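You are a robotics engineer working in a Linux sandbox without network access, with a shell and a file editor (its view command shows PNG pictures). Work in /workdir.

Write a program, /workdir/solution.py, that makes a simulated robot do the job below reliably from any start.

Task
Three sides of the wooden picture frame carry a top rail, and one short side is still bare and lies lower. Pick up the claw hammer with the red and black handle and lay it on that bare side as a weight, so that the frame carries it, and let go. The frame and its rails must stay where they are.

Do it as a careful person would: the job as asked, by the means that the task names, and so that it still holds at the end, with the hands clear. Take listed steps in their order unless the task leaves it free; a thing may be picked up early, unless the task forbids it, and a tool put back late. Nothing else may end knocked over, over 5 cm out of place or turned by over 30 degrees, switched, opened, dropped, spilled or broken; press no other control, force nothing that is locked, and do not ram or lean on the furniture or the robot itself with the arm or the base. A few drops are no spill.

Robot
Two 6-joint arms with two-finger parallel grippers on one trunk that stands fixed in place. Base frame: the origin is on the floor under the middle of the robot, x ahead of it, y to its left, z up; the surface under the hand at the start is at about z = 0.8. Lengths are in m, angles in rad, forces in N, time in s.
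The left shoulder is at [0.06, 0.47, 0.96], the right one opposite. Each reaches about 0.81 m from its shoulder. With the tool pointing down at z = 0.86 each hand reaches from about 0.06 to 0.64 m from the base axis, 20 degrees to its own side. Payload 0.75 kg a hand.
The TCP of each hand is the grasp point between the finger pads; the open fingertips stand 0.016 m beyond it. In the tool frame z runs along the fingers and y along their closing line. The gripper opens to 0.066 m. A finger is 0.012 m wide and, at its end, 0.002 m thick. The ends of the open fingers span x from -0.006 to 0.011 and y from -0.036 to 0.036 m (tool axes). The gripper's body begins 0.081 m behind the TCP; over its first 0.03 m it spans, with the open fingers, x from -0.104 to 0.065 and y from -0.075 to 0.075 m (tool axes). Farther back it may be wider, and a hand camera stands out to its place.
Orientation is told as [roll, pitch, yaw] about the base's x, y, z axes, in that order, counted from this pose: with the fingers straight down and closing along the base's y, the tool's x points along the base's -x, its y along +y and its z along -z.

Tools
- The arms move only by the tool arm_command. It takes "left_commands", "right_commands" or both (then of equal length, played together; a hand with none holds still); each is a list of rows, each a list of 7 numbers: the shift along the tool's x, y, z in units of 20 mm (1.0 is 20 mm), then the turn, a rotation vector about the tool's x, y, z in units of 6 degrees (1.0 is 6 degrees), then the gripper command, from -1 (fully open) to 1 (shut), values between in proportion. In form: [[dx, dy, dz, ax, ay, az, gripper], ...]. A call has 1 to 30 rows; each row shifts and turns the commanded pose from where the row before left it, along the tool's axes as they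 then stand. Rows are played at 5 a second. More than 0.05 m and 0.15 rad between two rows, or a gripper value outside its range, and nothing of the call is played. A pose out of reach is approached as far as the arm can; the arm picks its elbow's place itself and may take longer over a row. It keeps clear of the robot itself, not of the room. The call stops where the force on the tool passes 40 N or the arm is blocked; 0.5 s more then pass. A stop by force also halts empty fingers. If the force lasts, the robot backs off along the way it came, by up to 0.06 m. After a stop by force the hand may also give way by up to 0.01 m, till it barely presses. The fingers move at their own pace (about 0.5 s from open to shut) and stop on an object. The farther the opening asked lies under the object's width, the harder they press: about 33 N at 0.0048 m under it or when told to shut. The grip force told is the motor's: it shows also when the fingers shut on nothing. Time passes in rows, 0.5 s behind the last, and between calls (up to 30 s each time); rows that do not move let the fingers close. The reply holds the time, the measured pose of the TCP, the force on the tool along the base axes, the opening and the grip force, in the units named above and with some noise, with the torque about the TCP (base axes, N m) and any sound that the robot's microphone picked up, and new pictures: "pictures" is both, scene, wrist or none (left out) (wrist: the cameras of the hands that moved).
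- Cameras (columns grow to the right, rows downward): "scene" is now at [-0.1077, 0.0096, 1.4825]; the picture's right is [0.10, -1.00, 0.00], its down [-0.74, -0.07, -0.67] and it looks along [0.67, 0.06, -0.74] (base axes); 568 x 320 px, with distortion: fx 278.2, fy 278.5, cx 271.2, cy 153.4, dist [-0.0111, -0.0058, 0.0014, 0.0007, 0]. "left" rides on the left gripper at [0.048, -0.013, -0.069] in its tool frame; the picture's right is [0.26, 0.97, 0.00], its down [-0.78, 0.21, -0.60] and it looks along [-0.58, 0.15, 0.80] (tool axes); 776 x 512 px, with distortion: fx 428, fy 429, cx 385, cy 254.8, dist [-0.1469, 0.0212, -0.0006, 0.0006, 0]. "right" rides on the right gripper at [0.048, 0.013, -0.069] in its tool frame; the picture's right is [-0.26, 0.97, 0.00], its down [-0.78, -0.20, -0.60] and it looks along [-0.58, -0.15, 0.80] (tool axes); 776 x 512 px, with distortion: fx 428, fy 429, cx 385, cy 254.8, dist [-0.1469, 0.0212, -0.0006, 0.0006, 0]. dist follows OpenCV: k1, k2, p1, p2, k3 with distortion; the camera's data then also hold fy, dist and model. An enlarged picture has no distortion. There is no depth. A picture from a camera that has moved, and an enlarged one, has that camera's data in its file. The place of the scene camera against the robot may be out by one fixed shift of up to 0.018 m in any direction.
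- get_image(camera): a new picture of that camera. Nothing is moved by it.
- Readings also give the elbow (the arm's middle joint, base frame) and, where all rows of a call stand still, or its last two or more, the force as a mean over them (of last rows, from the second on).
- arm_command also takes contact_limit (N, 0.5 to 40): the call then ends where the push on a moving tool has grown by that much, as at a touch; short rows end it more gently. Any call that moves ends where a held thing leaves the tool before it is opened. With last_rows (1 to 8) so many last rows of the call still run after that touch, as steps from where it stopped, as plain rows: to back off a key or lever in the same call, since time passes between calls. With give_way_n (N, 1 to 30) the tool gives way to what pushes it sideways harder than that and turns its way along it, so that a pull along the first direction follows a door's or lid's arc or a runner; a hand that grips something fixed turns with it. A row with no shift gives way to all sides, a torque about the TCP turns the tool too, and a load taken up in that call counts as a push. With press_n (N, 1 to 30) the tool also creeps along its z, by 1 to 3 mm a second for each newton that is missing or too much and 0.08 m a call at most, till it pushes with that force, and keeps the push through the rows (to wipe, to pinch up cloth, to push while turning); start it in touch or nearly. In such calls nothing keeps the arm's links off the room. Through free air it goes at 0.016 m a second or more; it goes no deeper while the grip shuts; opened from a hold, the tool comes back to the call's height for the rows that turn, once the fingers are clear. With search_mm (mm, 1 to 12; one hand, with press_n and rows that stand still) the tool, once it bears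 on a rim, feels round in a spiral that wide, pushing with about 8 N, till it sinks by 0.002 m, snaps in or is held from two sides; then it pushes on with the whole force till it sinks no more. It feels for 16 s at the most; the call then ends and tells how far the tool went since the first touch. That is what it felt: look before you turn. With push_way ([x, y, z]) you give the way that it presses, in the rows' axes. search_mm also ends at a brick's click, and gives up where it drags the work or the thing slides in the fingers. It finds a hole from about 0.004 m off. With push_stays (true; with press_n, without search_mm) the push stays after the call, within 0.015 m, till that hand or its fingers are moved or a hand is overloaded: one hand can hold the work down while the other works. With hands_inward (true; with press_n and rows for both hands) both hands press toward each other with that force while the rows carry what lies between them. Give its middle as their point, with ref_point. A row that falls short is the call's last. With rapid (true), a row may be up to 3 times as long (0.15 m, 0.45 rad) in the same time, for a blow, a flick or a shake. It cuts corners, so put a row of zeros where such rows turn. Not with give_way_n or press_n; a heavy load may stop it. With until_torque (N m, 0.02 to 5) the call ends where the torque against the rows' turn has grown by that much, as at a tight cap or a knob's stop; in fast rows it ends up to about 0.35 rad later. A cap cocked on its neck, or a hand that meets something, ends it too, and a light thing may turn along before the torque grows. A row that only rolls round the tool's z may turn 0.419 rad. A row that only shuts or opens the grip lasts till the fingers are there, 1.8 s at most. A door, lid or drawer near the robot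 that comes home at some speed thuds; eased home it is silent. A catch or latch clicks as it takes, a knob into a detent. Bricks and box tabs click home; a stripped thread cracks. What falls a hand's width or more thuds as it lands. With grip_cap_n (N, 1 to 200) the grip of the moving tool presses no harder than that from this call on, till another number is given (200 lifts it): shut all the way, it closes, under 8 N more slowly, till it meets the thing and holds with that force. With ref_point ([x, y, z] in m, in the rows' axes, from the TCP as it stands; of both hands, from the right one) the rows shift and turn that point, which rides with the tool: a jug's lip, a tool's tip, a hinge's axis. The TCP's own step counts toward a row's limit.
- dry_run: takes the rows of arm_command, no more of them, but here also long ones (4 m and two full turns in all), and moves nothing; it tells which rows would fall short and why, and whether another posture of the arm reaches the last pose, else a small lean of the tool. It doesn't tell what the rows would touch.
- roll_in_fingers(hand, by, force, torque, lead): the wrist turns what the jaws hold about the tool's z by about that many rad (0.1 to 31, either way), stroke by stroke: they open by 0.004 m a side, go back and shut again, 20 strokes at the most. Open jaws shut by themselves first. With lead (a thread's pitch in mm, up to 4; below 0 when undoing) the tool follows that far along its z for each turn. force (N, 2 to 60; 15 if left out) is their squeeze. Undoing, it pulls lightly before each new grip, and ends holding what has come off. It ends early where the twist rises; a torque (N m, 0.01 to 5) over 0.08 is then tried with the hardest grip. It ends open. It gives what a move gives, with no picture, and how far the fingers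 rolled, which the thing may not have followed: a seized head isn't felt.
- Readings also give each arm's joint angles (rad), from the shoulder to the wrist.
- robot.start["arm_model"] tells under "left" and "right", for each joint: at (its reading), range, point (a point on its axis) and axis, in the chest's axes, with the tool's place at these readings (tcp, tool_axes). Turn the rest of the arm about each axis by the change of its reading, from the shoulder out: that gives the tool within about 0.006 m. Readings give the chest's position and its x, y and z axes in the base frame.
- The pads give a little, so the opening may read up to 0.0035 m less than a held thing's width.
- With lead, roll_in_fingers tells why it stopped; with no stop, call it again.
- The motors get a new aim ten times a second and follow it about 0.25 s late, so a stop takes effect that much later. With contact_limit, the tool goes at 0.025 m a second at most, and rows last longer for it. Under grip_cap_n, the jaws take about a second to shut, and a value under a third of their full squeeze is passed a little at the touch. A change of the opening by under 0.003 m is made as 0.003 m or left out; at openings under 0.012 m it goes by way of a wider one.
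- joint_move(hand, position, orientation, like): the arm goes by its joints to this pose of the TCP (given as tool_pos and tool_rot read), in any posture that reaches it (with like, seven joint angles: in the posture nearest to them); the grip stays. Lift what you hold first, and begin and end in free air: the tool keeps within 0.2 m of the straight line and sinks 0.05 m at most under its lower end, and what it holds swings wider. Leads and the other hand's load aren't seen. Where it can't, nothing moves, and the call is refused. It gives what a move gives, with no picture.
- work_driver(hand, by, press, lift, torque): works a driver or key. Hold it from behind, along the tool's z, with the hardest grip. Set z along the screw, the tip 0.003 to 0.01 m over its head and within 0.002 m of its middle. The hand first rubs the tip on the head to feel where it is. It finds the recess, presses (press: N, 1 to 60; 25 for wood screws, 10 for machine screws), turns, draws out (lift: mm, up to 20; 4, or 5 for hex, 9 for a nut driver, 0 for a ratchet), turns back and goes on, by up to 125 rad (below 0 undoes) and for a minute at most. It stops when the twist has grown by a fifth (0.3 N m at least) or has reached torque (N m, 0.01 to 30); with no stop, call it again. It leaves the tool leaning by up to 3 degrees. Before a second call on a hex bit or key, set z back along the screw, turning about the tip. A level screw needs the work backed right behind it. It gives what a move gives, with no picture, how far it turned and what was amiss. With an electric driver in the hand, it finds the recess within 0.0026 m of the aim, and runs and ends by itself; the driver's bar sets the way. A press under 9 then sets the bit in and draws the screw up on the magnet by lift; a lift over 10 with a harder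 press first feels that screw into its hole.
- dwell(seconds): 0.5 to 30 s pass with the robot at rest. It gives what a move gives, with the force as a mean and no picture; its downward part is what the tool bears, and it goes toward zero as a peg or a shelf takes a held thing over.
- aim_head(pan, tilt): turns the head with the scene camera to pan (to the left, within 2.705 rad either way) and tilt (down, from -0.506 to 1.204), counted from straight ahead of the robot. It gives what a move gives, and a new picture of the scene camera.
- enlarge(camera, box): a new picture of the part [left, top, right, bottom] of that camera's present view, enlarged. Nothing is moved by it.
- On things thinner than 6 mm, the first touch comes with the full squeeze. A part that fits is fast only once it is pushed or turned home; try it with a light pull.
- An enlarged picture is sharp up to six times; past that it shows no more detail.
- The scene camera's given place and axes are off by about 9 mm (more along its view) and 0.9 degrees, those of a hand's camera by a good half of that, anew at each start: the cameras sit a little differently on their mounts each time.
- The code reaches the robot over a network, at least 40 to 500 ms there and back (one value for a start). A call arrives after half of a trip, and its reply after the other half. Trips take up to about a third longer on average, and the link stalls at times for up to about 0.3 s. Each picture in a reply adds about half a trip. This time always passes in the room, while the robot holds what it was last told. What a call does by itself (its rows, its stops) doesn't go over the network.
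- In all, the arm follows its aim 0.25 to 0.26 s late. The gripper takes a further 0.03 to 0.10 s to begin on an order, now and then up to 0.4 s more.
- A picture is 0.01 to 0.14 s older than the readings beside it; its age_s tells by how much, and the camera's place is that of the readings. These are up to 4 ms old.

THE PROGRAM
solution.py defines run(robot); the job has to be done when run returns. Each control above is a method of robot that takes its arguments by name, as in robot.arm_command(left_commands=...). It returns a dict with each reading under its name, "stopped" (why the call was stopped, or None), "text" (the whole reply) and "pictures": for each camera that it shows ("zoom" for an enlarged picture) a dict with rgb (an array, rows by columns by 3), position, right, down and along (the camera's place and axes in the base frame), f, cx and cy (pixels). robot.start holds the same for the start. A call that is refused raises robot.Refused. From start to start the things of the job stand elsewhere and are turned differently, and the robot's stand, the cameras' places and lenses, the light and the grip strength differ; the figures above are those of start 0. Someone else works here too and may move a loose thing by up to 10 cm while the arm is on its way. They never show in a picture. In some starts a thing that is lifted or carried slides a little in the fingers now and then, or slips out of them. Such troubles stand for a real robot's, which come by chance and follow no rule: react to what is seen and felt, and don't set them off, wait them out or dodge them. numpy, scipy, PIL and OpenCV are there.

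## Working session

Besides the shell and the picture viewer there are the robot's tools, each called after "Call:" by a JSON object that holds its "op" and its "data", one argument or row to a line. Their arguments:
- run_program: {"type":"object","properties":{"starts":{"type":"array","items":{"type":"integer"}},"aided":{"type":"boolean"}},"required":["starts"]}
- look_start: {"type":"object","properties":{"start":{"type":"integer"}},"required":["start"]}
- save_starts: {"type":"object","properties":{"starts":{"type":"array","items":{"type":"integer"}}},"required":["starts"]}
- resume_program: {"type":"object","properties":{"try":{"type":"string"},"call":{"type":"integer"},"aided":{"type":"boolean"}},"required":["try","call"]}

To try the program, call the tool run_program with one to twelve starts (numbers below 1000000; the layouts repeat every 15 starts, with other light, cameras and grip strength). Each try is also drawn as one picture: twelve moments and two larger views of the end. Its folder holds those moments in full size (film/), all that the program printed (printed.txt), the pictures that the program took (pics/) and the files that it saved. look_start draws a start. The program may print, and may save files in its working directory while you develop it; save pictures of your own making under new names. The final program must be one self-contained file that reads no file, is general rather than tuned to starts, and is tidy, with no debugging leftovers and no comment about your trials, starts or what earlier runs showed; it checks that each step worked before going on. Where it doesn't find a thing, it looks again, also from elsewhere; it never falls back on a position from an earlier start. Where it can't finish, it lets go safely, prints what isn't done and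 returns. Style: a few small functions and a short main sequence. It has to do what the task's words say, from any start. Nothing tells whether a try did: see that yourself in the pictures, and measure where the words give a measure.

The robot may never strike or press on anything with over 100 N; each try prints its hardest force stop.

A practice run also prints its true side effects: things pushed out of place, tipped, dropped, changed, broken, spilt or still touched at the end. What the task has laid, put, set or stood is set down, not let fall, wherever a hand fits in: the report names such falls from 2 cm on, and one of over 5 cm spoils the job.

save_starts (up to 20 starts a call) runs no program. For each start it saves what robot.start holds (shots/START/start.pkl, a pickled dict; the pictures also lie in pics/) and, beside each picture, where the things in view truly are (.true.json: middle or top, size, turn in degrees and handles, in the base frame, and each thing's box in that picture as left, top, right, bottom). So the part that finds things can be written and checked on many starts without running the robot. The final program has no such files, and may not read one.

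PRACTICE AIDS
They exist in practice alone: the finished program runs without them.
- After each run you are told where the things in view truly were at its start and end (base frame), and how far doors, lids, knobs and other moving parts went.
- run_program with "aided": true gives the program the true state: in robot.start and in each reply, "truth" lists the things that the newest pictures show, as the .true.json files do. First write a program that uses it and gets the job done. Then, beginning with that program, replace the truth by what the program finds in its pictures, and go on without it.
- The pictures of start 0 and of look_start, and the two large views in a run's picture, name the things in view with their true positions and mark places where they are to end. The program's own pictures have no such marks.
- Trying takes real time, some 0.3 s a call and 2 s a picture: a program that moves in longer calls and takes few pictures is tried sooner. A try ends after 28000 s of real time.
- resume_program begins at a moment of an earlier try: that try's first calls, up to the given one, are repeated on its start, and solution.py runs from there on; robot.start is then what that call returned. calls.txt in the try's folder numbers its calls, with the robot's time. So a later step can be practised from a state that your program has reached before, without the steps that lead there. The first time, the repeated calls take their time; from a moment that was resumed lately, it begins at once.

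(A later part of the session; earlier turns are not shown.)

Call:
{"op": "run_program", "data": {
  "starts": [0,1,2,3,4,6,7,9,10,11,12,13],
  "aided": true
}}

```text
start 0: the program ran to its end; ended at 8 s after 4 calls; force stops 0; side effects: none; picture: runs/005_start0/film.png
truly, at the start (base frame, m): claw hammer middle [0.38, -0.235, 0.813], turned -144.0 degrees; frame front side top [0.321, 0.216, 0.813], turned -92.0 degrees; long mitred rail middle [0.563, 0.015, 0.819], turned -2.0 degrees; picture frame middle [0.576, 0.205, 0.806], turned -90.0 degrees; long mitred rail middle [0.588, 0.393, 0.819], turned 177.0 degrees
truly, at the end (base frame, m): claw hammer middle [0.38, -0.235, 0.813], turned -144.0 degrees; frame front side top [0.321, 0.216, 0.813], turned -92.0 degrees; pliers middle [0.334, -0.57, 0.808], turned -52.0 degrees; knotty offcut middle [0.32, 0.555, 0.806], turned -89.0 degrees; sheet sander switch middle [0.581, -0.563, 0.969], slid to 0.0 (shut 0.0, open 0.01); belt sander plug middle [0.393, 0.657, 0.812], turned 162.0 degrees; rear paper clamp middle [0.519, -0.603, 0.819], turned to -0.0 degrees (shut 0.0, open 70.0); sheet sander middle [0.575, -0.57, 0.883], turned 52.0 degrees; black dust bag middle [0.316, 0.842, 0.819]; belt sander cord middle [0.51, 0.731, 0.809]
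truly, parts that move: sheet sander switch slides from 0 (shut) to 10 (open) mm: 0 at the start, 0 to 0 on the way, 0 at the end; rear paper clamp turns from 0 (shut) to 70 (open) degrees: -0 at the start, -0 to -0 on the way, -0 at the end

start 1: the program ran to its end; ended at 8 s after 4 calls; force stops 0; side effects: none; picture: runs/005_start1/film.png
truly, at the start (base frame, m): claw hammer middle [0.3, -0.217, 0.813], turned -89.0 degrees; frame front side top [0.271, 0.266, 0.813], turned -92.0 degrees; long mitred rail middle [0.513, 0.065, 0.819], turned -2.0 degrees; picture frame middle [0.526, 0.255, 0.806], turned -90.0 degrees; sheet sander switch middle [0.531, -0.513, 0.969], slid to 0.0 (shut 0.0, open 0.01); long mitred rail middle [0.538, 0.443, 0.819], turned 177.0 degrees
truly, at the end (base frame, m): claw hammer middle [0.3, -0.217, 0.813], turned -89.0 degrees; frame front side top [0.271, 0.266, 0.813], turned -92.0 degrees; sheet sander switch middle [0.531, -0.513, 0.969], slid to 0.0 (shut 0.0, open 0.01); pliers middle [0.284, -0.52, 0.808], turned -52.0 degrees; knotty offcut middle [0.27, 0.605, 0.806], turned -89.0 degrees; belt sander plug middle [0.343, 0.707, 0.812], turned 162.0 degrees; rear paper clamp middle [0.469, -0.553, 0.819], turned to -0.0 degrees (shut 0.0, open 70.0); sheet sander middle [0.525, -0.52, 0.883], turned 52.0 degrees; long mitred rail middle [0.538, 0.443, 0.819], turned 177.0 degrees; belt sander cord middle [0.461, 0.781, 0.809]; front paper clamp middle [0.581, -0.41, 0.819], turned to -0.0 degrees (shut 0.0, open 70.0)
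truly, parts that move: sheet sander switch slides from 0 (shut) to 10 (open) mm: 0 at the start, 0 to 0 on the way, 0 at the end; rear paper clamp turns from 0 (shut) to 70 (open) degrees: -0 at the start, -0 to -0 on the way, -0 at the end; front paper clamp turns from 0 (shut) to 70 (open) degrees: -0 at the start, -0 to -0 on the way, -0 at the end

start 2: the program ran to its end; ended at 4 s after 4 calls; force stops 0; side effects: none; picture: runs/005_start2/film.png
truly, at the start (base frame, m): claw hammer middle [0.309, -0.309, 0.813], turned -88.0 degrees; frame front side top [0.321, 0.166, 0.813], turned -92.0 degrees; sheet sander switch middle [0.581, -0.613, 0.969], slid to 0.0 (shut 0.0, open 0.01); sheet sander middle [0.575, -0.62, 0.883], turned 52.0 degrees; pliers middle [0.334, -0.62, 0.808], turned -52.0 degrees; front paper clamp middle [0.631, -0.51, 0.819], turned to -0.0 degrees (shut 0.0, open 70.0); rear paper clamp middle [0.519, -0.653, 0.819], turned to -0.0 degrees (shut 0.0, open 70.0); long mitred rail middle [0.563, -0.035, 0.819], turned -2.0 degrees; picture frame middle [0.576, 0.155, 0.806], turned -90.0 degrees
truly, at the end (base frame, m): claw hammer middle [0.309, -0.309, 0.813], turned -88.0 degrees; frame front side top [0.321, 0.166, 0.813], turned -92.0 degrees; sheet sander switch middle [0.581, -0.613, 0.969], slid to 0.0 (shut 0.0, open 0.01); sheet sander middle [0.575, -0.62, 0.883], turned 52.0 degrees; pliers middle [0.334, -0.62, 0.808], turned -52.0 degrees; front paper clamp middle [0.631, -0.51, 0.819], turned to -0.0 degrees (shut 0.0, open 70.0); rear paper clamp middle [0.519, -0.653, 0.819], turned to -0.0 degrees (shut 0.0, open 70.0); long mitred rail middle [0.563, -0.035, 0.819], turned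 -2.0 degrees; picture frame middle [0.576, 0.155, 0.806], turned -90.0 degrees
truly, parts that move: sheet sander switch slides from 0 (shut) to 10 (open) mm: 0 at the start, 0 to 0 on the way, 0 at the end; front paper clamp turns from 0 (shut) to 70 (open) degrees: -0 at the start, -0 to -0 on the way, -0 at the end; rear paper clamp turns from 0 (shut) to 70 (open) degrees: -0 at the start, -0 to -0 on the way, -0 at the end

start 3: the program ran to its end; ended at 7 s after 4 calls; force stops 0; side effects: none; picture: runs/005_start3/film.png
truly, at the start (base frame, m): claw hammer middle [0.461, -0.092, 0.813], turned -5.0 degrees; frame front side top [0.271, 0.266, 0.813], turned -92.0 degrees; picture frame middle [0.526, 0.255, 0.806], turned -90.0 degrees; long mitred rail middle [0.513, 0.065, 0.819], turned -2.0 degrees; long mitred rail middle [0.538, 0.443, 0.819], turned 177.0 degrees
truly, at the end (base frame, m): claw hammer middle [0.461, -0.092, 0.813], turned -5.0 degrees; frame front side top [0.271, 0.266, 0.813], turned -92.0 degrees; sheet sander switch middle [0.531, -0.513, 0.969], slid to 0.0 (shut 0.0, open 0.01); pliers middle [0.285, -0.52, 0.808], turned -52.0 degrees; knotty offcut middle [0.27, 0.605, 0.806], turned -89.0 degrees; belt sander plug middle [0.343, 0.708, 0.812], turned 162.0 degrees; rear paper clamp middle [0.47, -0.553, 0.819], turned to -0.0 degrees (shut 0.0, open 70.0); sheet sander middle [0.525, -0.52, 0.883], turned 52.0 degrees; long mitred rail middle [0.538, 0.443, 0.819], turned 177.0 degrees; belt sander cord middle [0.46, 0.781, 0.809]; front paper clamp middle [0.581, -0.41, 0.819], turned to -0.0 degrees (shut 0.0, open 70.0)
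truly, parts that move: rear paper clamp turns from 0 (shut) to 70 (open) degrees: -0 at the start, -0 to -0 on the way, -0 at the end; front paper clamp turns from 0 (shut) to 70 (open) degrees: -0 at the start, -0 to -0 on the way, -0 at the end; sheet sander switch slides from 0 (shut) to 10 (open) mm: 0 at the start, 0 to 0 on the way, 0 at the end

start 4: the program ran to its end; ended at 4 s after 4 calls; force stops 0; side effects: none; picture: runs/005_start4/film.png
truly, at the start (base frame, m): claw hammer middle [0.356, -0.229, 0.813], turned -109.0 degrees; frame front side top [0.271, 0.216, 0.813], turned -92.0 degrees; long mitred rail middle [0.513, 0.015, 0.819], turned -2.0 degrees; picture frame middle [0.526, 0.205, 0.806], turned -90.0 degrees; long mitred rail middle [0.538, 0.393, 0.819], turned 177.0 degrees
truly, at the end (base frame, m): claw hammer middle [0.356, -0.229, 0.813], turned -109.0 degrees; frame front side top [0.271, 0.216, 0.813], turned -92.0 degrees; long mitred rail middle [0.513, 0.015, 0.819], turned -2.0 degrees; picture frame middle [0.526, 0.205, 0.806], turned -90.0 degrees

start 6: the program ran to its end; ended at 7 s after 4 calls; force stops 0; side effects: none; picture: runs/005_start6/film.png
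truly, at the start (base frame, m): claw hammer middle [0.472, -0.163, 0.813], turned -46.0 degrees; frame front side top [0.271, 0.266, 0.813], turned -92.0 degrees; long mitred rail middle [0.513, 0.065, 0.819], turned -2.0 degrees; picture frame middle [0.526, 0.255, 0.806], turned -90.0 degrees; long mitred rail middle [0.538, 0.443, 0.819], turned 177.0 degrees; front paper clamp middle [0.581, -0.41, 0.819], turned to -0.0 degrees (shut 0.0, open 70.0); short mitred rail middle [0.781, 0.244, 0.832], turned -90.0 degrees; pliers middle [0.284, -0.52, 0.808], turned -52.0 degrees
truly, at the end (base frame, m): claw hammer middle [0.472, -0.163, 0.813], turned -46.0 degrees; frame front side top [0.271, 0.266, 0.813], turned -92.0 degrees; sheet sander switch middle [0.531, -0.513, 0.969], slid to 0.0 (shut 0.0, open 0.01); pliers middle [0.284, -0.52, 0.808], turned -52.0 degrees; knotty offcut middle [0.27, 0.605, 0.806], turned -89.0 degrees; belt sander plug middle [0.343, 0.707, 0.812], turned 162.0 degrees; rear paper clamp middle [0.469, -0.553, 0.819], turned to -0.0 degrees (shut 0.0, open 70.0); sheet sander middle [0.525, -0.52, 0.883], turned 52.0 degrees; long mitred rail middle [0.538, 0.443, 0.819], turned 177.0 degrees; belt sander cord middle [0.461, 0.781, 0.809]; front paper clamp middle [0.581, -0.41, 0.819], turned to -0.0 degrees (shut 0.0, open 70.0)
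truly, parts that move: front paper clamp turns from 0 (shut) to 70 (open) degrees: -0 at the start, -0 to -0 on the way, -0 at the end; rear paper clamp turns from 0 (shut) to 70 (open) degrees: -0 at the start, -0 to -0 on the way, -0 at the end; sheet sander switch slides from 0 (shut) to 10 (open) mm: 0 at the start, 0 to 0 on the way, 0 at the end

start 7: the program ran to its end; ended at 7 s after 4 calls; force stops 0; side effects: none; picture: runs/005_start7/film.png
truly, at the start (base frame, m): claw hammer middle [0.477, -0.231, 0.813], turned -82.0 degrees; frame front side top [0.271, 0.216, 0.813], turned -92.0 degrees; sheet sander switch middle [0.531, -0.563, 0.969], slid to 0.0 (shut 0.0, open 0.01); front paper clamp middle [0.581, -0.46, 0.819], turned to -0.0 degrees (shut 0.0, open 70.0); sheet sander middle [0.525, -0.57, 0.883], turned 52.0 degrees; long mitred rail middle [0.513, 0.015, 0.819], turned -2.0 degrees; rear paper clamp middle [0.47, -0.603, 0.819], turned to -0.0 degrees (shut 0.0, open 70.0); pliers middle [0.285, -0.57, 0.808], turned -52.0 degrees; picture frame middle [0.526, 0.205, 0.806], turned -90.0 degrees; pencil middle [0.723, -0.3, 0.804], turned -90.0 degrees
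truly, at the end (base frame, m): claw hammer middle [0.477, -0.231, 0.813], turned -82.0 degrees; frame front side top [0.271, 0.216, 0.813], turned -92.0 degrees; sheet sander switch middle [0.531, -0.563, 0.969], slid to 0.0 (shut 0.0, open 0.01); knotty offcut middle [0.27, 0.555, 0.806], turned -89.0 degrees; pliers middle [0.285, -0.57, 0.808], turned -52.0 degrees; belt sander plug middle [0.343, 0.658, 0.812], turned 162.0 degrees; rear paper clamp middle [0.47, -0.603, 0.819], turned to -0.0 degrees (shut 0.0, open 70.0); sheet sander middle [0.525, -0.57, 0.883], turned 52.0 degrees; belt sander cord middle [0.46, 0.731, 0.809]; long mitred rail middle [0.538, 0.393, 0.819], turned 177.0 degrees; black dust bag middle [0.266, 0.842, 0.819]; front paper clamp middle [0.581, -0.46, 0.819], turned to -0.0 degrees (shut 0.0, open 70.0)
truly, parts that move: sheet sander switch slides from 0 (shut) to 10 (open) mm: 0 at the start, 0 to 0 on the way, 0 at the end; front paper clamp turns from 0 (shut) to 70 (open) degrees: -0 at the start, -0 to -0 on the way, -0 at the end; rear paper clamp turns from 0 (shut) to 70 (open) degrees: -0 at the start, -0 to -0 on the way, -0 at the end

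start 9: the program ran to its end; ended at 3 s after 4 calls; force stops 0; side effects: none; picture: runs/005_start9/film.png
truly, at the start (base frame, m): claw hammer middle [0.363, -0.282, 0.813], turned -123.0 degrees; frame front side top [0.321, 0.166, 0.813], turned -92.0 degrees; pliers middle [0.334, -0.62, 0.808], turned -52.0 degrees; sheet sander middle [0.575, -0.62, 0.883], turned 52.0 degrees; front paper clamp middle [0.631, -0.51, 0.819], turned to -0.0 degrees (shut 0.0, open 70.0); rear paper clamp middle [0.519, -0.653, 0.819], turned to -0.0 degrees (shut 0.0, open 70.0); long mitred rail middle [0.563, -0.035, 0.819], turned -2.0 degrees; picture frame middle [0.576, 0.155, 0.806], turned -90.0 degrees
truly, at the end (base frame, m): claw hammer middle [0.363, -0.282, 0.813], turned -123.0 degrees; frame front side top [0.321, 0.166, 0.813], turned -92.0 degrees; sheet sander middle [0.575, -0.62, 0.883], turned 52.0 degrees; pliers middle [0.334, -0.62, 0.808], turned -52.0 degrees; front paper clamp middle [0.631, -0.51, 0.819], turned to -0.0 degrees (shut 0.0, open 70.0); rear paper clamp middle [0.519, -0.653, 0.819], turned to -0.0 degrees (shut 0.0, open 70.0); long mitred rail middle [0.563, -0.035, 0.819], turned -2.0 degrees; picture frame middle [0.576, 0.155, 0.806], turned -90.0 degrees
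truly, parts that move: front paper clamp turns from 0 (shut) to 70 (open) degrees: -0 at the start, -0 to -0 on the way, -0 at the end; rear paper clamp turns from 0 (shut) to 70 (open) degrees: -0 at the start, -0 to -0 on the way, -0 at the end

start 10: the program ran to its end; ended at 8 s after 4 calls; force stops 0; side effects: none; picture: runs/005_start10/film.png
truly, at the start (base frame, m): claw hammer middle [0.475, -0.124, 0.813], turned -3.0 degrees; frame front side top [0.271, 0.216, 0.813], turned -92.0 degrees; long mitred rail middle [0.513, 0.015, 0.819], turned -2.0 degrees; picture frame middle [0.526, 0.205, 0.806], turned -90.0 degrees; long mitred rail middle [0.538, 0.393, 0.819], turned 177.0 degrees
truly, at the end (base frame, m): claw hammer middle [0.475, -0.124, 0.813], turned -3.0 degrees; frame front side top [0.271, 0.216, 0.813], turned -92.0 degrees; sheet sander switch middle [0.531, -0.563, 0.969], slid to 0.0 (shut 0.0, open 0.01); pliers middle [0.284, -0.57, 0.808], turned -52.0 degrees; knotty offcut middle [0.27, 0.555, 0.806], turned -89.0 degrees; belt sander plug middle [0.343, 0.657, 0.812], turned 162.0 degrees; rear paper clamp middle [0.469, -0.603, 0.819], turned to -0.0 degrees (shut 0.0, open 70.0); sheet sander middle [0.525, -0.57, 0.883], turned 52.0 degrees; belt sander cord middle [0.46, 0.731, 0.809]; black dust bag middle [0.266, 0.842, 0.819]; long mitred rail middle [0.538, 0.393, 0.819], turned 177.0 degrees; front paper clamp middle [0.581, -0.46, 0.819], turned to -0.0 degrees (shut 0.0, open 70.0)
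truly, parts that move: sheet sander switch slides from 0 (shut) to 10 (open) mm: 0 at the start, 0 to 0 on the way, 0 at the end; rear paper clamp turns from 0 (shut) to 70 (open) degrees: -0 at the start, -0 to -0 on the way, -0 at the end; front paper clamp turns from 0 (shut) to 70 (open) degrees: -0 at the start, -0 to -0 on the way, -0 at the end

start 11: the program ran to its end; ended at 6 s after 4 calls; force stops 0; side effects: none; picture: runs/005_start11/film.png
truly, at the start (base frame, m): claw hammer middle [0.513, -0.171, 0.813], turned 6.0 degrees; frame front side top [0.271, 0.216, 0.813], turned -92.0 degrees; sheet sander switch middle [0.531, -0.563, 0.969], slid to 0.0 (shut 0.0, open 0.01); rear paper clamp middle [0.469, -0.603, 0.819], turned to -0.0 degrees (shut 0.0, open 70.0); pliers middle [0.284, -0.57, 0.808], turned -52.0 degrees; long mitred rail middle [0.513, 0.015, 0.819], turned -2.0 degrees; picture frame middle [0.526, 0.205, 0.806], turned -90.0 degrees; sheet sander middle [0.525, -0.57, 0.883], turned 52.0 degrees; long mitred rail middle [0.538, 0.393, 0.819], turned 177.0 degrees; front paper clamp middle [0.581, -0.46, 0.819], turned to -0.0 degrees (shut 0.0, open 70.0)
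truly, at the end (base frame, m): claw hammer middle [0.513, -0.171, 0.813], turned 6.0 degrees; frame front side top [0.271, 0.216, 0.813], turned -92.0 degrees; sheet sander switch middle [0.531, -0.563, 0.969], slid to 0.0 (shut 0.0, open 0.01); pliers middle [0.284, -0.57, 0.808], turned -52.0 degrees; knotty offcut middle [0.27, 0.555, 0.806], turned -89.0 degrees; belt sander plug middle [0.343, 0.657, 0.812], turned 162.0 degrees; rear paper clamp middle [0.469, -0.603, 0.819], turned to -0.0 degrees (shut 0.0, open 70.0); sheet sander middle [0.525, -0.57, 0.883], turned 52.0 degrees; belt sander cord middle [0.46, 0.731, 0.809]; black dust bag middle [0.266, 0.842, 0.819]; long mitred rail middle [0.538, 0.393, 0.819], turned 177.0 degrees; front paper clamp middle [0.581, -0.46, 0.819], turned to -0.0 degrees (shut 0.0, open 70.0)
truly, parts that move: sheet sander switch slides from 0 (shut) to 10 (open) mm: 0 at the start, 0 to 0 on the way, 0 at the end; rear paper clamp turns from 0 (shut) to 70 (open) degrees: -0 at the start, -0 to -0 on the way, -0 at the end; front paper clamp turns from 0 (shut) to 70 (open) degrees: -0 at the start, -0 to -0 on the way, -0 at the end

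start 12: the program ran to its end; ended at 6 s after 4 calls; force stops 0; side effects: none; picture: runs/005_start12/film.png
truly, at the start (base frame, m): claw hammer middle [0.448, -0.161, 0.813], turned 4.0 degrees; frame front side top [0.271, 0.216, 0.813], turned -92.0 degrees; picture frame middle [0.526, 0.205, 0.806], turned -90.0 degrees; long mitred rail middle [0.513, 0.015, 0.819], turned -2.0 degrees; long mitred rail middle [0.538, 0.393, 0.819], turned 177.0 degrees; short mitred rail middle [0.781, 0.194, 0.832], turned -90.0 degrees
truly, at the end (base frame, m): claw hammer middle [0.448, -0.161, 0.813], turned 4.0 degrees; frame front side top [0.271, 0.216, 0.813], turned -92.0 degrees; sheet sander switch middle [0.531, -0.563, 0.969], slid to 0.0 (shut 0.0, open 0.01); pliers middle [0.285, -0.57, 0.808], turned -52.0 degrees; knotty offcut middle [0.27, 0.555, 0.806], turned -89.0 degrees; belt sander plug middle [0.343, 0.658, 0.812], turned 162.0 degrees; rear paper clamp middle [0.47, -0.603, 0.819], turned to -0.0 degrees (shut 0.0, open 70.0); sheet sander middle [0.525, -0.57, 0.883], turned 52.0 degrees; belt sander cord middle [0.46, 0.731, 0.809]; black dust bag middle [0.266, 0.842, 0.819]; long mitred rail middle [0.538, 0.393, 0.819], turned 177.0 degrees; front paper clamp middle [0.581, -0.46, 0.819], turned to -0.0 degrees (shut 0.0, open 70.0)
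truly, parts that move: sheet sander switch slides from 0 (shut) to 10 (open) mm: 0 at the start, 0 to 0 on the way, 0 at the end; rear paper clamp turns from 0 (shut) to 70 (open) degrees: -0 at the start, -0 to -0 on the way, -0 at the end; front paper clamp turns from 0 (shut) to 70 (open) degrees: -0 at the start, -0 to -0 on the way, -0 at the end

start 13: the program ran to its end; ended at 4 s after 4 calls; force stops 0; side effects: none; picture: runs/005_start13/film.png
truly, at the start (base frame, m): claw hammer middle [0.479, -0.292, 0.813], turned -91.0 degrees; frame front side top [0.271, 0.166, 0.813], turned -92.0 degrees; long mitred rail middle [0.513, -0.035, 0.819], turned -2.0 degrees; picture frame middle [0.526, 0.155, 0.806], turned -90.0 degrees; sheet sander switch middle [0.531, -0.613, 0.969], slid to 0.0 (shut 0.0, open 0.01); front paper clamp middle [0.581, -0.51, 0.819], turned to -0.0 degrees (shut 0.0, open 70.0); sheet sander middle [0.525, -0.62, 0.883], turned 52.0 degrees; pliers middle [0.285, -0.62, 0.808], turned -52.0 degrees; long mitred rail middle [0.538, 0.343, 0.819], turned 177.0 degrees; rear paper clamp middle [0.47, -0.653, 0.819], turned to -0.0 degrees (shut 0.0, open 70.0); pencil middle [0.723, -0.35, 0.804], turned -90.0 degrees
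truly, at the end (base frame, m): claw hammer middle [0.479, -0.292, 0.813], turned -91.0 degrees; frame front side top [0.271, 0.166, 0.813], turned -92.0 degrees; long mitred rail middle [0.513, -0.035, 0.819], turned -2.0 degrees; sheet sander switch middle [0.531, -0.613, 0.969], slid to 0.0 (shut 0.0, open 0.01); picture frame middle [0.526, 0.155, 0.806], turned -90.0 degrees; sheet sander middle [0.525, -0.62, 0.883], turned 52.0 degrees; front paper clamp middle [0.581, -0.51, 0.819], turned to -0.0 degrees (shut 0.0, open 70.0); pliers middle [0.285, -0.62, 0.808], turned -52.0 degrees; rear paper clamp middle [0.47, -0.653, 0.819], turned to -0.0 degrees (shut 0.0, open 70.0); long mitred rail middle [0.538, 0.343, 0.819], turned 177.0 degrees
truly, parts that move: sheet sander switch slides from 0 (shut) to 10 (open) mm: 0 at the start, 0 to 0 on the way, 0 at the end; front paper clamp turns from 0 (shut) to 70 (open) degrees: -0 at the start, -0 to -0 on the way, -0 at the end; rear paper clamp turns from 0 (shut) to 70 (open) degrees: -0 at the start, -0 to -0 on the way, -0 at the end
```

```bash
cd /workdir; for i in 2 4 9 13 0; do cat runs/005_start$i/calls.txt | tr '\n' ';'; echo; done; python3 -c "
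import cv2,numpy as np,pickle
ims=[]
for i in (2,4,9,13,1,7):
    L=pickle.load(open(f'runs/005_start{i}/log.pkl','rb'))
    ims.append(L['scene']['rgb'][:,:,::-1])
for i in (1,7,12):
    L=pickle.load(open(f'runs/005_start{i}/log.pkl','rb'))
    im=cv2.GaussianBlur(L['frame']['rgb'].astype(np.float32)+4,(0,0),0.8)
    f=np.log(im[...,0]/im[...,1]); f=np.clip((f-np.median(f))*900+100,0,255).astype(np.uint8)
    ims.append(cv2.resize(cv2.cvtColor(f,cv2.COLOR_GRAY2BGR),(568,320)))
cv2.imwrite('tmp/a.png',np.vstack([np.hstack(ims[i:i+3]) for i in (0,3,6)]))
"
```

```text
1 1.5 s arm_command;2 2.8 s aim_head;3 3.3 s enlarge;4 3.7 s enlarge;
1 1.6 s arm_command;2 3.0 s aim_head;3 3.2 s enlarge;4 3.5 s enlarge;
1 1.4 s arm_command;2 2.6 s aim_head;3 2.6 s enlarge;4 2.7 s enlarge;
1 1.7 s arm_command;2 3.1 s aim_head;3 3.6 s enlarge;4 4.0 s enlarge;
1 4.9 s arm_command;2 6.3 s aim_head;3 6.8 s enlarge;4 7.3 s enlarge;
```

View /workdir/tmp/a.png

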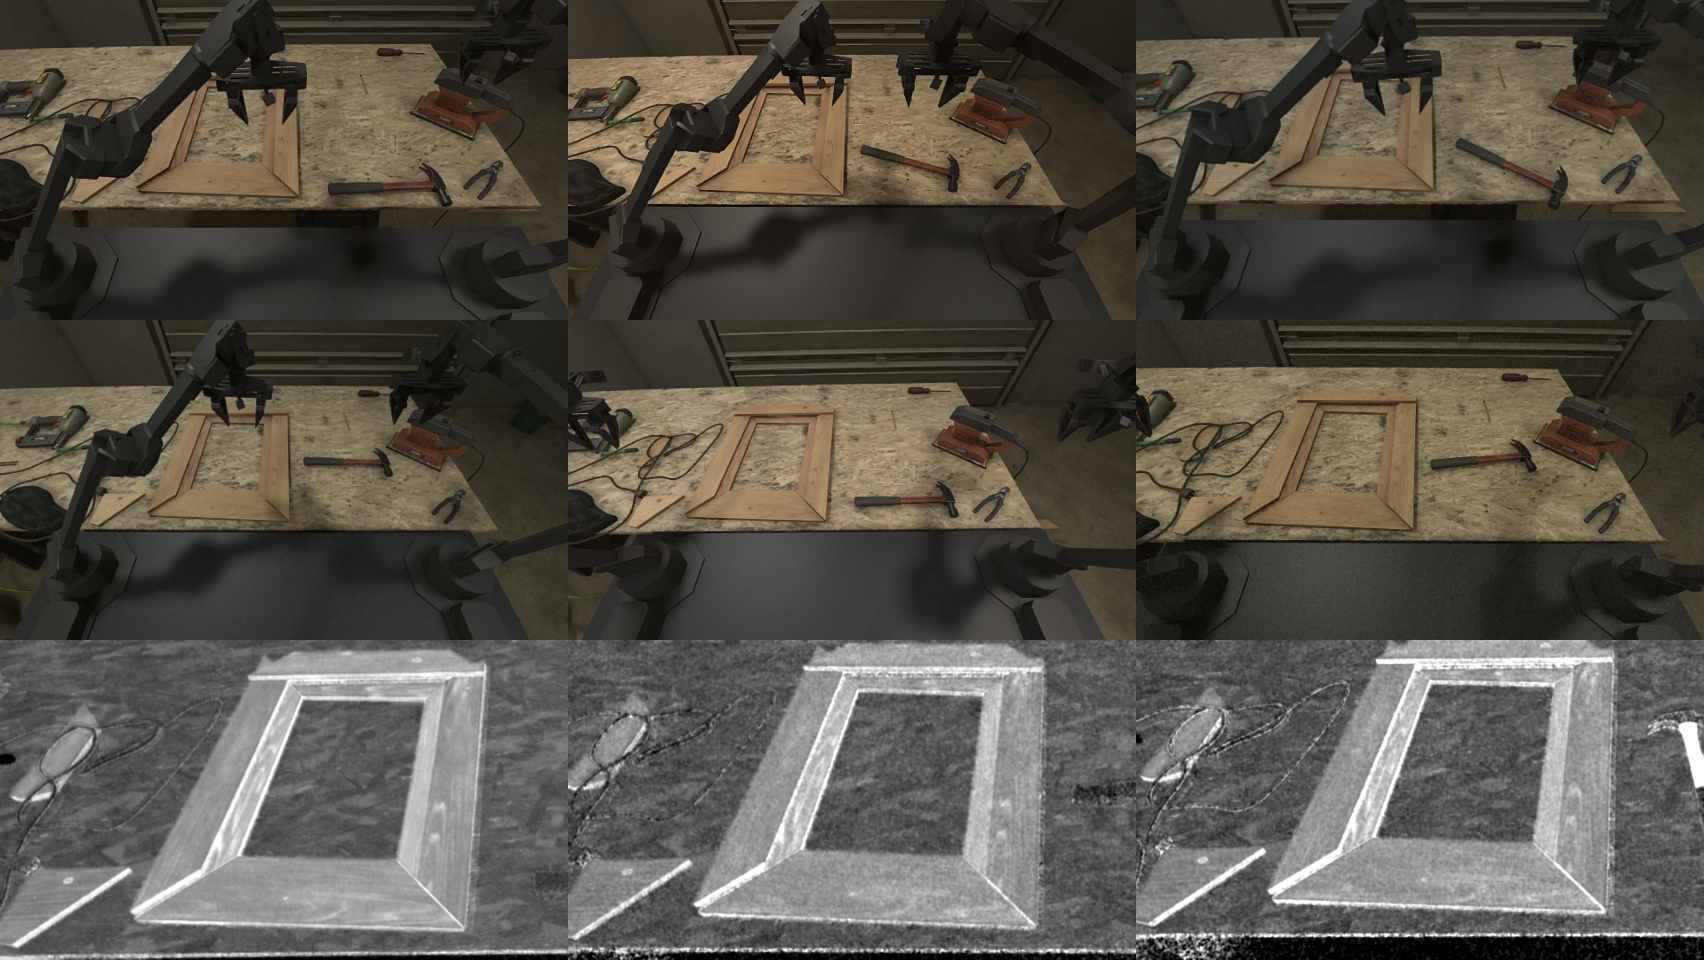

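```bash
cd /workdir; cat > p1_vision.py <<'EOF'
"""Lay the claw hammer on the bare short side of the picture frame.

Poses are 4 x 4 matrices in the base frame.
Hammer axes: origin on the shaft at the balance point, x toward the head, z up.
Frame axes: origin in the middle of the bare side's outer top edge, x across the frame, z up.
"""
import itertools

import cv2
import numpy as np
from scipy.optimize import least_squares
from scipy.spatial.transform import Rotation

BENCH_Z = 0.8
UP = np.array([0.0, 0.0, 1.0])

PLANK = 0.013
FRAME_LENGTH, FRAME_WIDTH, SIDE_WIDTH, RAIL_WIDTH = 0.582, 0.452, 0.112, 0.072

BUTT, COLLAR, NECK, CROWN = -0.258, -0.107, 0.038, 0.068
AXIS_HEIGHT, HEAD_SPAN = 0.013, 0.069
# Cross-sections along the handle: x, half width, half thickness.
SHAFT = np.array([[COLLAR, 0.0113, 0.0088], [-0.03, 0.0103, 0.0080], [NECK, 0.0115, 0.0088]])
GRIP = np.array([[BUTT, 0.0170, 0.0128], [-0.175, 0.0162, 0.0122], [COLLAR, 0.0132, 0.0105]])
CHEEK = np.array([NECK, 0.020, 0.0135])


# ---------------------------------------------------------------- geometry

def pose(position, rotation=np.eye(3)):
    matrix = np.eye(4)
    matrix[:3, :3], matrix[:3, 3] = rotation, position
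    return matrix


def flat_pose(position, yaw):
    return pose(position, Rotation.from_euler("z", yaw).as_matrix())


def yaw_of(matrix):
    return np.arctan2(matrix[1, 0], matrix[0, 0])


def wrap(angle):
    return (angle + np.pi) % (2 * np.pi) - np.pi


def apply(matrix, points):
    return np.asarray(points) @ matrix[:3, :3].T + matrix[:3, 3]


def nudged(matrix, change):
    """The pose after a shift and a turn (six numbers) in its own axes."""
    return matrix @ pose(change[:3], Rotation.from_rotvec(change[3:]).as_matrix())


def gap(a, b):
    return np.linalg.norm(a[:3, 3] - b[:3, 3])


# ---------------------------------------------------------------- pictures

class View:
    """A picture with its camera, and colour maps that are relative to the bench's colour."""

    def __init__(self, picture, correction=np.eye(4)):
        axes = np.stack([picture[key] for key in ("right", "down", "along")], axis=1)
        self.camera = correction @ pose(picture["position"], axes)
        self.focal = np.array([picture["f"], picture.get("fy", picture["f"])])
        self.centre = np.array([picture["cx"], picture["cy"]])
        self.lens = picture.get("dist", np.zeros(5))
        rgb = np.log(cv2.GaussianBlur(np.asarray(picture["rgb"], np.float32), (0, 0), 0.7) + 8)
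        self.size = np.array(rgb.shape[1::-1])
        bright = rgb[..., 1] >= np.percentile(rgb[..., 1], 65)
        redness = rgb[..., 0] - rgb[..., 1]
        redness -= np.percentile(redness[bright], 35)
        shade = np.median(rgb[..., 0][bright]) - rgb[..., 0]
        self.maps = {"red": np.clip((redness - 0.13) / 0.17, 0, 1),
                     "dark": np.clip((shade - 0.25) / 0.55, 0, 1),
                     "pine": np.clip(redness / 0.1, 0, 1)}

    def project(self, points):
        """Pixels of points; those behind the camera or far outside the lens land off the picture."""
        local = apply(np.linalg.inv(self.camera), points)
        ray = np.clip(local[..., :2] / np.maximum(local[..., 2:], 1e-6), -2, 2)
        square = (ray ** 2).sum(-1, keepdims=True)
        k1, k2, p1, p2, k3 = self.lens
        bent = ray * (1 + square * (k1 + square * (k2 + square * k3)))
        bent += 2 * ray * (ray @ [p2, p1])[..., None] + square * [p2, p1]
        return self.centre + self.focal * np.where(square < 2.5, bent, ray)

    def shows(self, pixels):
        return np.all((pixels >= 0) & (pixels <= self.size - 1), axis=-1)

    def sample(self, name, pixels, outside=None):
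        grid = pixels.reshape(len(pixels), -1, 2).astype(np.float32)
        values = cv2.remap(self.maps[name], grid, None, cv2.INTER_LINEAR, borderMode=cv2.BORDER_REPLICATE)
        values = values.reshape(pixels.shape[:-1])
        return values if outside is None else np.where(self.shows(pixels), values, outside)

    def at(self, name, points, outside=0.5):
        return self.sample(name, self.project(points), outside)


def plane_grid(xs, ys, z, step):
    x, y = np.meshgrid(np.arange(xs[0], xs[1] + 1e-9, step), np.arange(ys[0], ys[1] + 1e-9, step), indexing="ij")
    return np.stack([x, y, np.full_like(x, z)], axis=-1)


def best_match(view, pattern, radius, grid, yaws):
    """Slide and turn a flat pattern over the picture as it lies on a grid: the best pose and its score."""
    step = grid[1, 0, 0] - grid[0, 0, 0]
    half = step * round(radius / step)
    cells = plane_grid((-half, half), (-half, half), 0, step)
    layers = {name: view.at(name, grid).astype(np.float32) - 0.5 for name in view.maps}
    best = (-np.inf, None)
    for yaw in yaws:
        x, y, _ = np.moveaxis(apply(flat_pose([0, 0, 0], -yaw), cells), -1, 0)
        kernels = {}
        for name, weight, region in pattern(x, y):
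            kernels[name] = kernels.get(name, 0) + weight * region / region.sum()
        score = sum(cv2.filter2D(layers[name], -1, kernel.astype(np.float32), borderType=cv2.BORDER_CONSTANT)
                    for name, kernel in kernels.items())
        cell = np.unravel_index(score.argmax(), score.shape)
        if score[cell] > best[0]:
            best = (score[cell], flat_pose(grid[cell], yaw))
    return best[1], best[0]


def find_edges(view, start, end, outward, names, reach):
    """Search across each piece of outline for its edge: pixel, normal, pixels per metre, and if it is there."""
    middle = (start + end) / 2
    a, b = view.project(start), view.project(end)
    normal = (b - a)[:, ::-1] * [1, -1]
    normal /= np.linalg.norm(normal, axis=1, keepdims=True) + 1e-9
    normal *= np.sign((normal * (view.project(middle + 1e-3 * outward) - view.project(middle))).sum(1))[:, None]
    scale = view.focal[0] / np.linalg.norm(middle - view.camera[:3, 3], axis=1)
    pitch = np.maximum(reach * scale, 3.0) / 15
    along = np.stack([view.project(start + t * (end - start)) for t in np.linspace(0.05, 0.95, 9)], axis=1)
    pixels = along[:, :, None] + (np.arange(-21, 22)[:, None] * (pitch[:, None] * normal)[:, None])[:, None]
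    profile = np.zeros((len(a), 43))
    for name in set(names):
        profile[names == name] = view.sample(name, pixels[names == name]).mean(1)
    drop = sum(profile[:, 6 - k:37 - k] - profile[:, 6 + k:37 + k] for k in range(1, 7)) / 6
    peak = (drop * (1 - 0.25 * np.linspace(-1, 1, 31) ** 2)).argmax(1)
    rows = np.arange(len(a))
    near = np.clip(drop - 0.7 * drop[rows, peak][:, None], 0, None) * (abs(np.arange(31) - peak[:, None]) < 6)
    shift = near @ np.arange(-15, 16) / (near.sum(1) + 1e-9) * pitch
    found = view.project(middle) + shift[:, None] * normal
    return found, normal, scale, view.shows(a) & view.shows(b) & view.shows(found) & (drop[rows, peak] > 0.2)


def fit_outline(view, outline, guess, slack, reaches):
    """Fit a thing's outline to the picture: its pose, and the parts of the outline that lie on an edge.

    slack tells how far the pose may plausibly be from the guess, along and about each of its axes.
    """
    change = np.zeros(6)
    for reach in reaches:
        now = nudged(guess, change * slack)
        pieces = outline(apply(np.linalg.inv(now), view.camera[:3, 3]))
        parts, names, start, end, outward = (np.array(column) for column in zip(*pieces))
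        found, normal, scale, seen = find_edges(
            view, apply(now, start), apply(now, end), outward @ now[:3, :3].T, names, reach)
        tolerance = np.maximum(0.5, scale * max(0.0004, reach / 8))

        def misses(trial):
            pixels = view.project(apply(nudged(guess, trial * slack), (start + end) / 2))
            return ((pixels - found) * normal).sum(1) / tolerance

        change = least_squares(lambda trial: np.r_[np.arcsinh(misses(trial)[seen]), trial], change, max_nfev=30).x
    return nudged(guess, change * slack), list(parts[seen & (abs(misses(change)) < 2.5)])


# ---------------------------------------------------------------- the hammer's and the frame's looks

def band(values, low, high):
    return (values >= low) & (values < high)


def hammer_pattern(x, y):
    shaft, grip, head = band(x, COLLAR, NECK), band(x, BUTT, COLLAR), band(x, NECK, CROWN)
    core, flanks = abs(y) < 0.009, band(abs(y), 0.026, 0.04)
    return [("red", 1.0, shaft & core), ("red", -0.6, shaft & flanks), ("red", -0.2, grip & core),
            ("red", -0.2, head & core), ("dark", 0.4, grip & core), ("dark", -0.4, grip & flanks),
            ("dark", 0.2, head & (abs(y) < 0.05)), ("dark", -0.2, shaft & flanks)]


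def rim_point(section, eye, turn):
    """A point round a cross-section, counted from the side that faces the eye."""
    angle = np.arctan2(eye[2] / section[2], eye[1] / section[1]) + turn
    return np.array([section[0], section[1] * np.cos(angle), section[2] * np.sin(angle)])


def hammer_outline(eye):
    """Pieces (part, map, start, end, outward) of the handle's outline as seen from a point."""
    pieces = []
    for part, name, shape, count in (("shaft", "red", SHAFT, 10), ("grip", "dark", GRIP, 6)):
        xs = np.linspace(shape[0, 0] + 0.006, shape[-1, 0] - 0.006, count + 1)
        sections = np.stack([xs, np.interp(xs, shape[:, 0], shape[:, 1]), np.interp(xs, shape[:, 0], shape[:, 2])], 1)
        for side in (-1, 1):
            line = [rim_point(s, eye, side * np.arccos(min(1, 1 / np.hypot(*(eye[1:] / s[1:]))))) for s in sections]
            pieces += [(part, name, a, b, a * [0, 1, 1]) for a, b in zip(line, line[1:])]
    for part, name, section, turn, outward in (
            ("collar", "red", SHAFT[0] if eye[0] > COLLAR else GRIP[-1], 0, -1),
            ("neck", "red", SHAFT[-1] if eye[0] < NECK else CHEEK, 0, 1),
            ("butt", "dark", GRIP[0], 0 if eye[0] > BUTT else np.pi, -1)):
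        line = [rim_point(section, eye, turn + t * 0.007 / section[1]) for t in (-1, -0.33, 0.33, 1)]
        pieces += [(part, name, a, b, np.array([outward, 0, 0])) for a, b in zip(line, line[1:])]
    return pieces


def frame_pattern(x, y):
    """The frame about its middle."""
    depth = np.minimum(FRAME_LENGTH / 2 - abs(x), FRAME_WIDTH / 2 - abs(y))
    return [("pine", 1.0, band(depth, 0, SIDE_WIDTH)), ("pine", -0.5, band(depth, -0.03, -0.005)),
            ("pine", -0.5, band(depth, SIDE_WIDTH + 0.005, SIDE_WIDTH + 0.04))]


def frame_outline(eye):
    """Pieces of the frame's outer edges and of its opening as seen from a point."""
    outer, inner, far = FRAME_WIDTH / 2, FRAME_WIDTH / 2 - SIDE_WIDTH, FRAME_LENGTH - SIDE_WIDTH
    edges = [("front", (0, -outer), (0, outer), (-1, 0), 0), ("near", (SIDE_WIDTH, -inner), (SIDE_WIDTH, inner), (1, 0), 0),
             ("far", (far, -inner), (far, inner), (-1, 0), 0)]
    for side in (-1, 1):
        edges += [("flank", (0, side * outer), (far, side * outer), (0, side), PLANK),
                  ("opening", (SIDE_WIDTH, side * inner), (far, side * inner), (0, -side), 0)]
    pieces = []
    for part, a, b, outward, top in edges:
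        z = -PLANK if (eye[:2] - a) @ outward > 0 else top
        line = np.linspace([*a, z], [*b, z], 11)[:-1] + (np.r_[b, 0] - np.r_[a, 0]) * 0.05
        pieces += [(part, "pine", p, q, np.array([*outward, 0])) for p, q in zip(line, line[1:])]
    return pieces
EOF
cat > t_vis.py <<'EOF'
import pickle,sys,time
exec(open('p1_vision.py').read())
np.set_printoptions(precision=1,suppress=True,linewidth=200)
def draw(pic,view,outline,T,k=2,gain=1.4):
    im=cv2.resize(np.clip(pic['rgb'][:,:,::-1]*gain,0,255).astype(np.uint8),None,fx=k,fy=k,interpolation=cv2.INTER_CUBIC)
    for part,n,a,b,o in outline(apply(np.linalg.inv(T),view.camera[:3,3])):
        u=(view.project(apply(T,[a,a+0.6*(b-a)]))+0.5)*k-0.5
        if view.shows(u/k).all(): cv2.line(im,tuple((u[0]*16).astype(int)),tuple((u[1]*16).astype(int)),(0,255,0),1,cv2.LINE_AA,4)
    return im
def true_hammer(t):
    psi=np.radians(t['yaw']); T=flat_pose(t['centre'],psi); return T@pose([0.095,-0.0035,0])
def true_frame(t):
    return flat_pose(t['top'],np.radians(t['yaw']+90))@pose([-0.036,0,0])
if __name__=='__main__':
  ims=[]
  for i in (0,1,2,3,4,6,7,9,10,11,12,13):
    L=pickle.load(open(f'runs/005_start{i}/log.pkl','rb')); Tr={t['name']:t for t in L['truth']}
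    v=View(L['scene']); t0=time.time()
    F,sf=best_match(v,frame_pattern,0.41,plane_grid((0.1,1.0),(-0.8,0.8),0.813,0.008),np.radians(np.arange(-90,90,3)))
    F=F@pose([-FRAME_LENGTH/2,0,0]); z=View(L['frame'])
    F2,parts=fit_outline(z,frame_outline,F,np.array([.02,.02,.02,.02,.02,.05]),(0.03,0.015,0.008,0.005,0.005))
    tilt=Rotation.align_vectors([UP],[F2[:3,2]])[0].as_matrix(); eye=z.camera[:3,3]
    C=pose(eye,tilt)@pose(-eye); C=pose(UP*(0.813-(C@F2)[2,3]))@C
    F3=C@F2; t1=time.time()
    v=View(L['scene'],C)
    H,sh=best_match(v,hammer_pattern,0.27,plane_grid((0.1,0.9),(-0.75,0.75),0.813,0.005),np.radians(np.arange(0,360,4)))
    zh=View(L['hammer'],C)
    H2,hp=fit_outline(zh,hammer_outline,H,np.array([.02,.02,.005,0.001,.01,.1]),(0.02,0.01,0.005,0.004))
    TH=true_hammer(Tr['claw hammer']); TF=true_frame(Tr['frame front side'])
    print(i,'%.2f %.2f'%(sf,sh),len(parts),len(hp),'C',np.degrees(Rotation.from_matrix(tilt).as_rotvec()),'dz %.0f'%((apply(C,eye)-eye)[2]*1000),'F',(F3-TF)[:3,3]*1000,'%.1f'%np.degrees(yaw_of(F3)-yaw_of(TF)),'H',(H2-TH)[:3,3]*1000,'%.1f'%np.degrees(wrap(yaw_of(H2)-yaw_of(TH))),'t %.1f %.1f'%(t1-t0,time.time()-t1))
    if i in (7,12): ims.append(np.hstack([draw(L['frame'],z,frame_outline,F2,1.5)[:470],draw(L['hammer'],zh,hammer_outline,H2,1.5)[:470]]))
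  cv2.imwrite('tmp/a.png',np.vstack(ims))
EOF
python3 t_vis.py
```

```text
0 0.61 1.39 38 33 C [-0.4  1.2  0. ] dz 1 F [  9.2 -10.3   0. ] 0.3 H [14.9 -6.4 -0.4] -0.2 t 0.1 0.4
1 0.64 1.35 34 35 C [0.8 0.1 0. ] dz 9 F [ 1.5 11.   0. ] -0.2 H [ 2.6 12.8  2.1] 0.1 t 0.1 0.4
2 0.47 1.31 25 35 C [-0.8  0.5  0. ] dz -5 F [-30.1 -29.    0. ] 0.2 H [-29.5 -23.7  11.1] 0.4 t 0.1 0.4
3 0.62 1.30 33 34 C [-0.6  0.3  0. ] dz -5 F [-20.4  -6.8   0. ] 0.1 H [-23.9  -2.5   4.9] -0.1 t 0.1 0.4
4 0.55 1.45 34 34 C [-0.9  1.4  0. ] dz -12 F [ -9.7 -16.    0. ] -0.2 H [-10.3 -12.3   4.3] -0.4 t 0.1 0.4
6 0.60 1.40 31 35 C [-0.5  1.6  0. ] dz 9 F [-22.6  -7.1   0. ] -0.3 H [-22.7  -5.8   1.3] 0.2 t 0.1 0.4
7 0.64 1.41 39 35 C [-1.   0.8  0. ] dz 14 F [ -5.2 -20.3   0. ] -0.1 H [ -7.7 -16.3   5.1] 0.1 t 0.1 0.4
9 0.52 1.33 33 33 C [0.2 0.4 0. ] dz 7 F [ 10.1 -10.8   0. ] -0.6 H [10.3 -8.2 -3.4] -0.8 t 0.1 0.4
10 0.63 1.26 39 39 C [-0.2  1.   0. ] dz -4 F [  3.3 -27.2   0. ] -0.2 H [ -3.3 -23.4   5.8] -0.3 t 0.1 0.4
11 0.66 1.24 39 37 C [-0.7  0.3  0. ] dz 8 F [-7.5 -1.2  0. ] -0.1 H [-17.    5.5   7.8] 0.2 t 0.1 0.4
12 0.64 1.33 38 35 C [-0.2  0.2  0. ] dz -3 F [ 16.1 -14.1   0. ] -0.4 H [ 4.6 -9.3 12.5] -0.2 t 0.1 0.4
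13 0.63 1.35 42 32 C [0.4 0.2 0. ] dz -18 F [-16.3   5.9   0. ] -0.8 H [-13.    7.2 -14.9] -0.4 t 0.1 0.4
```

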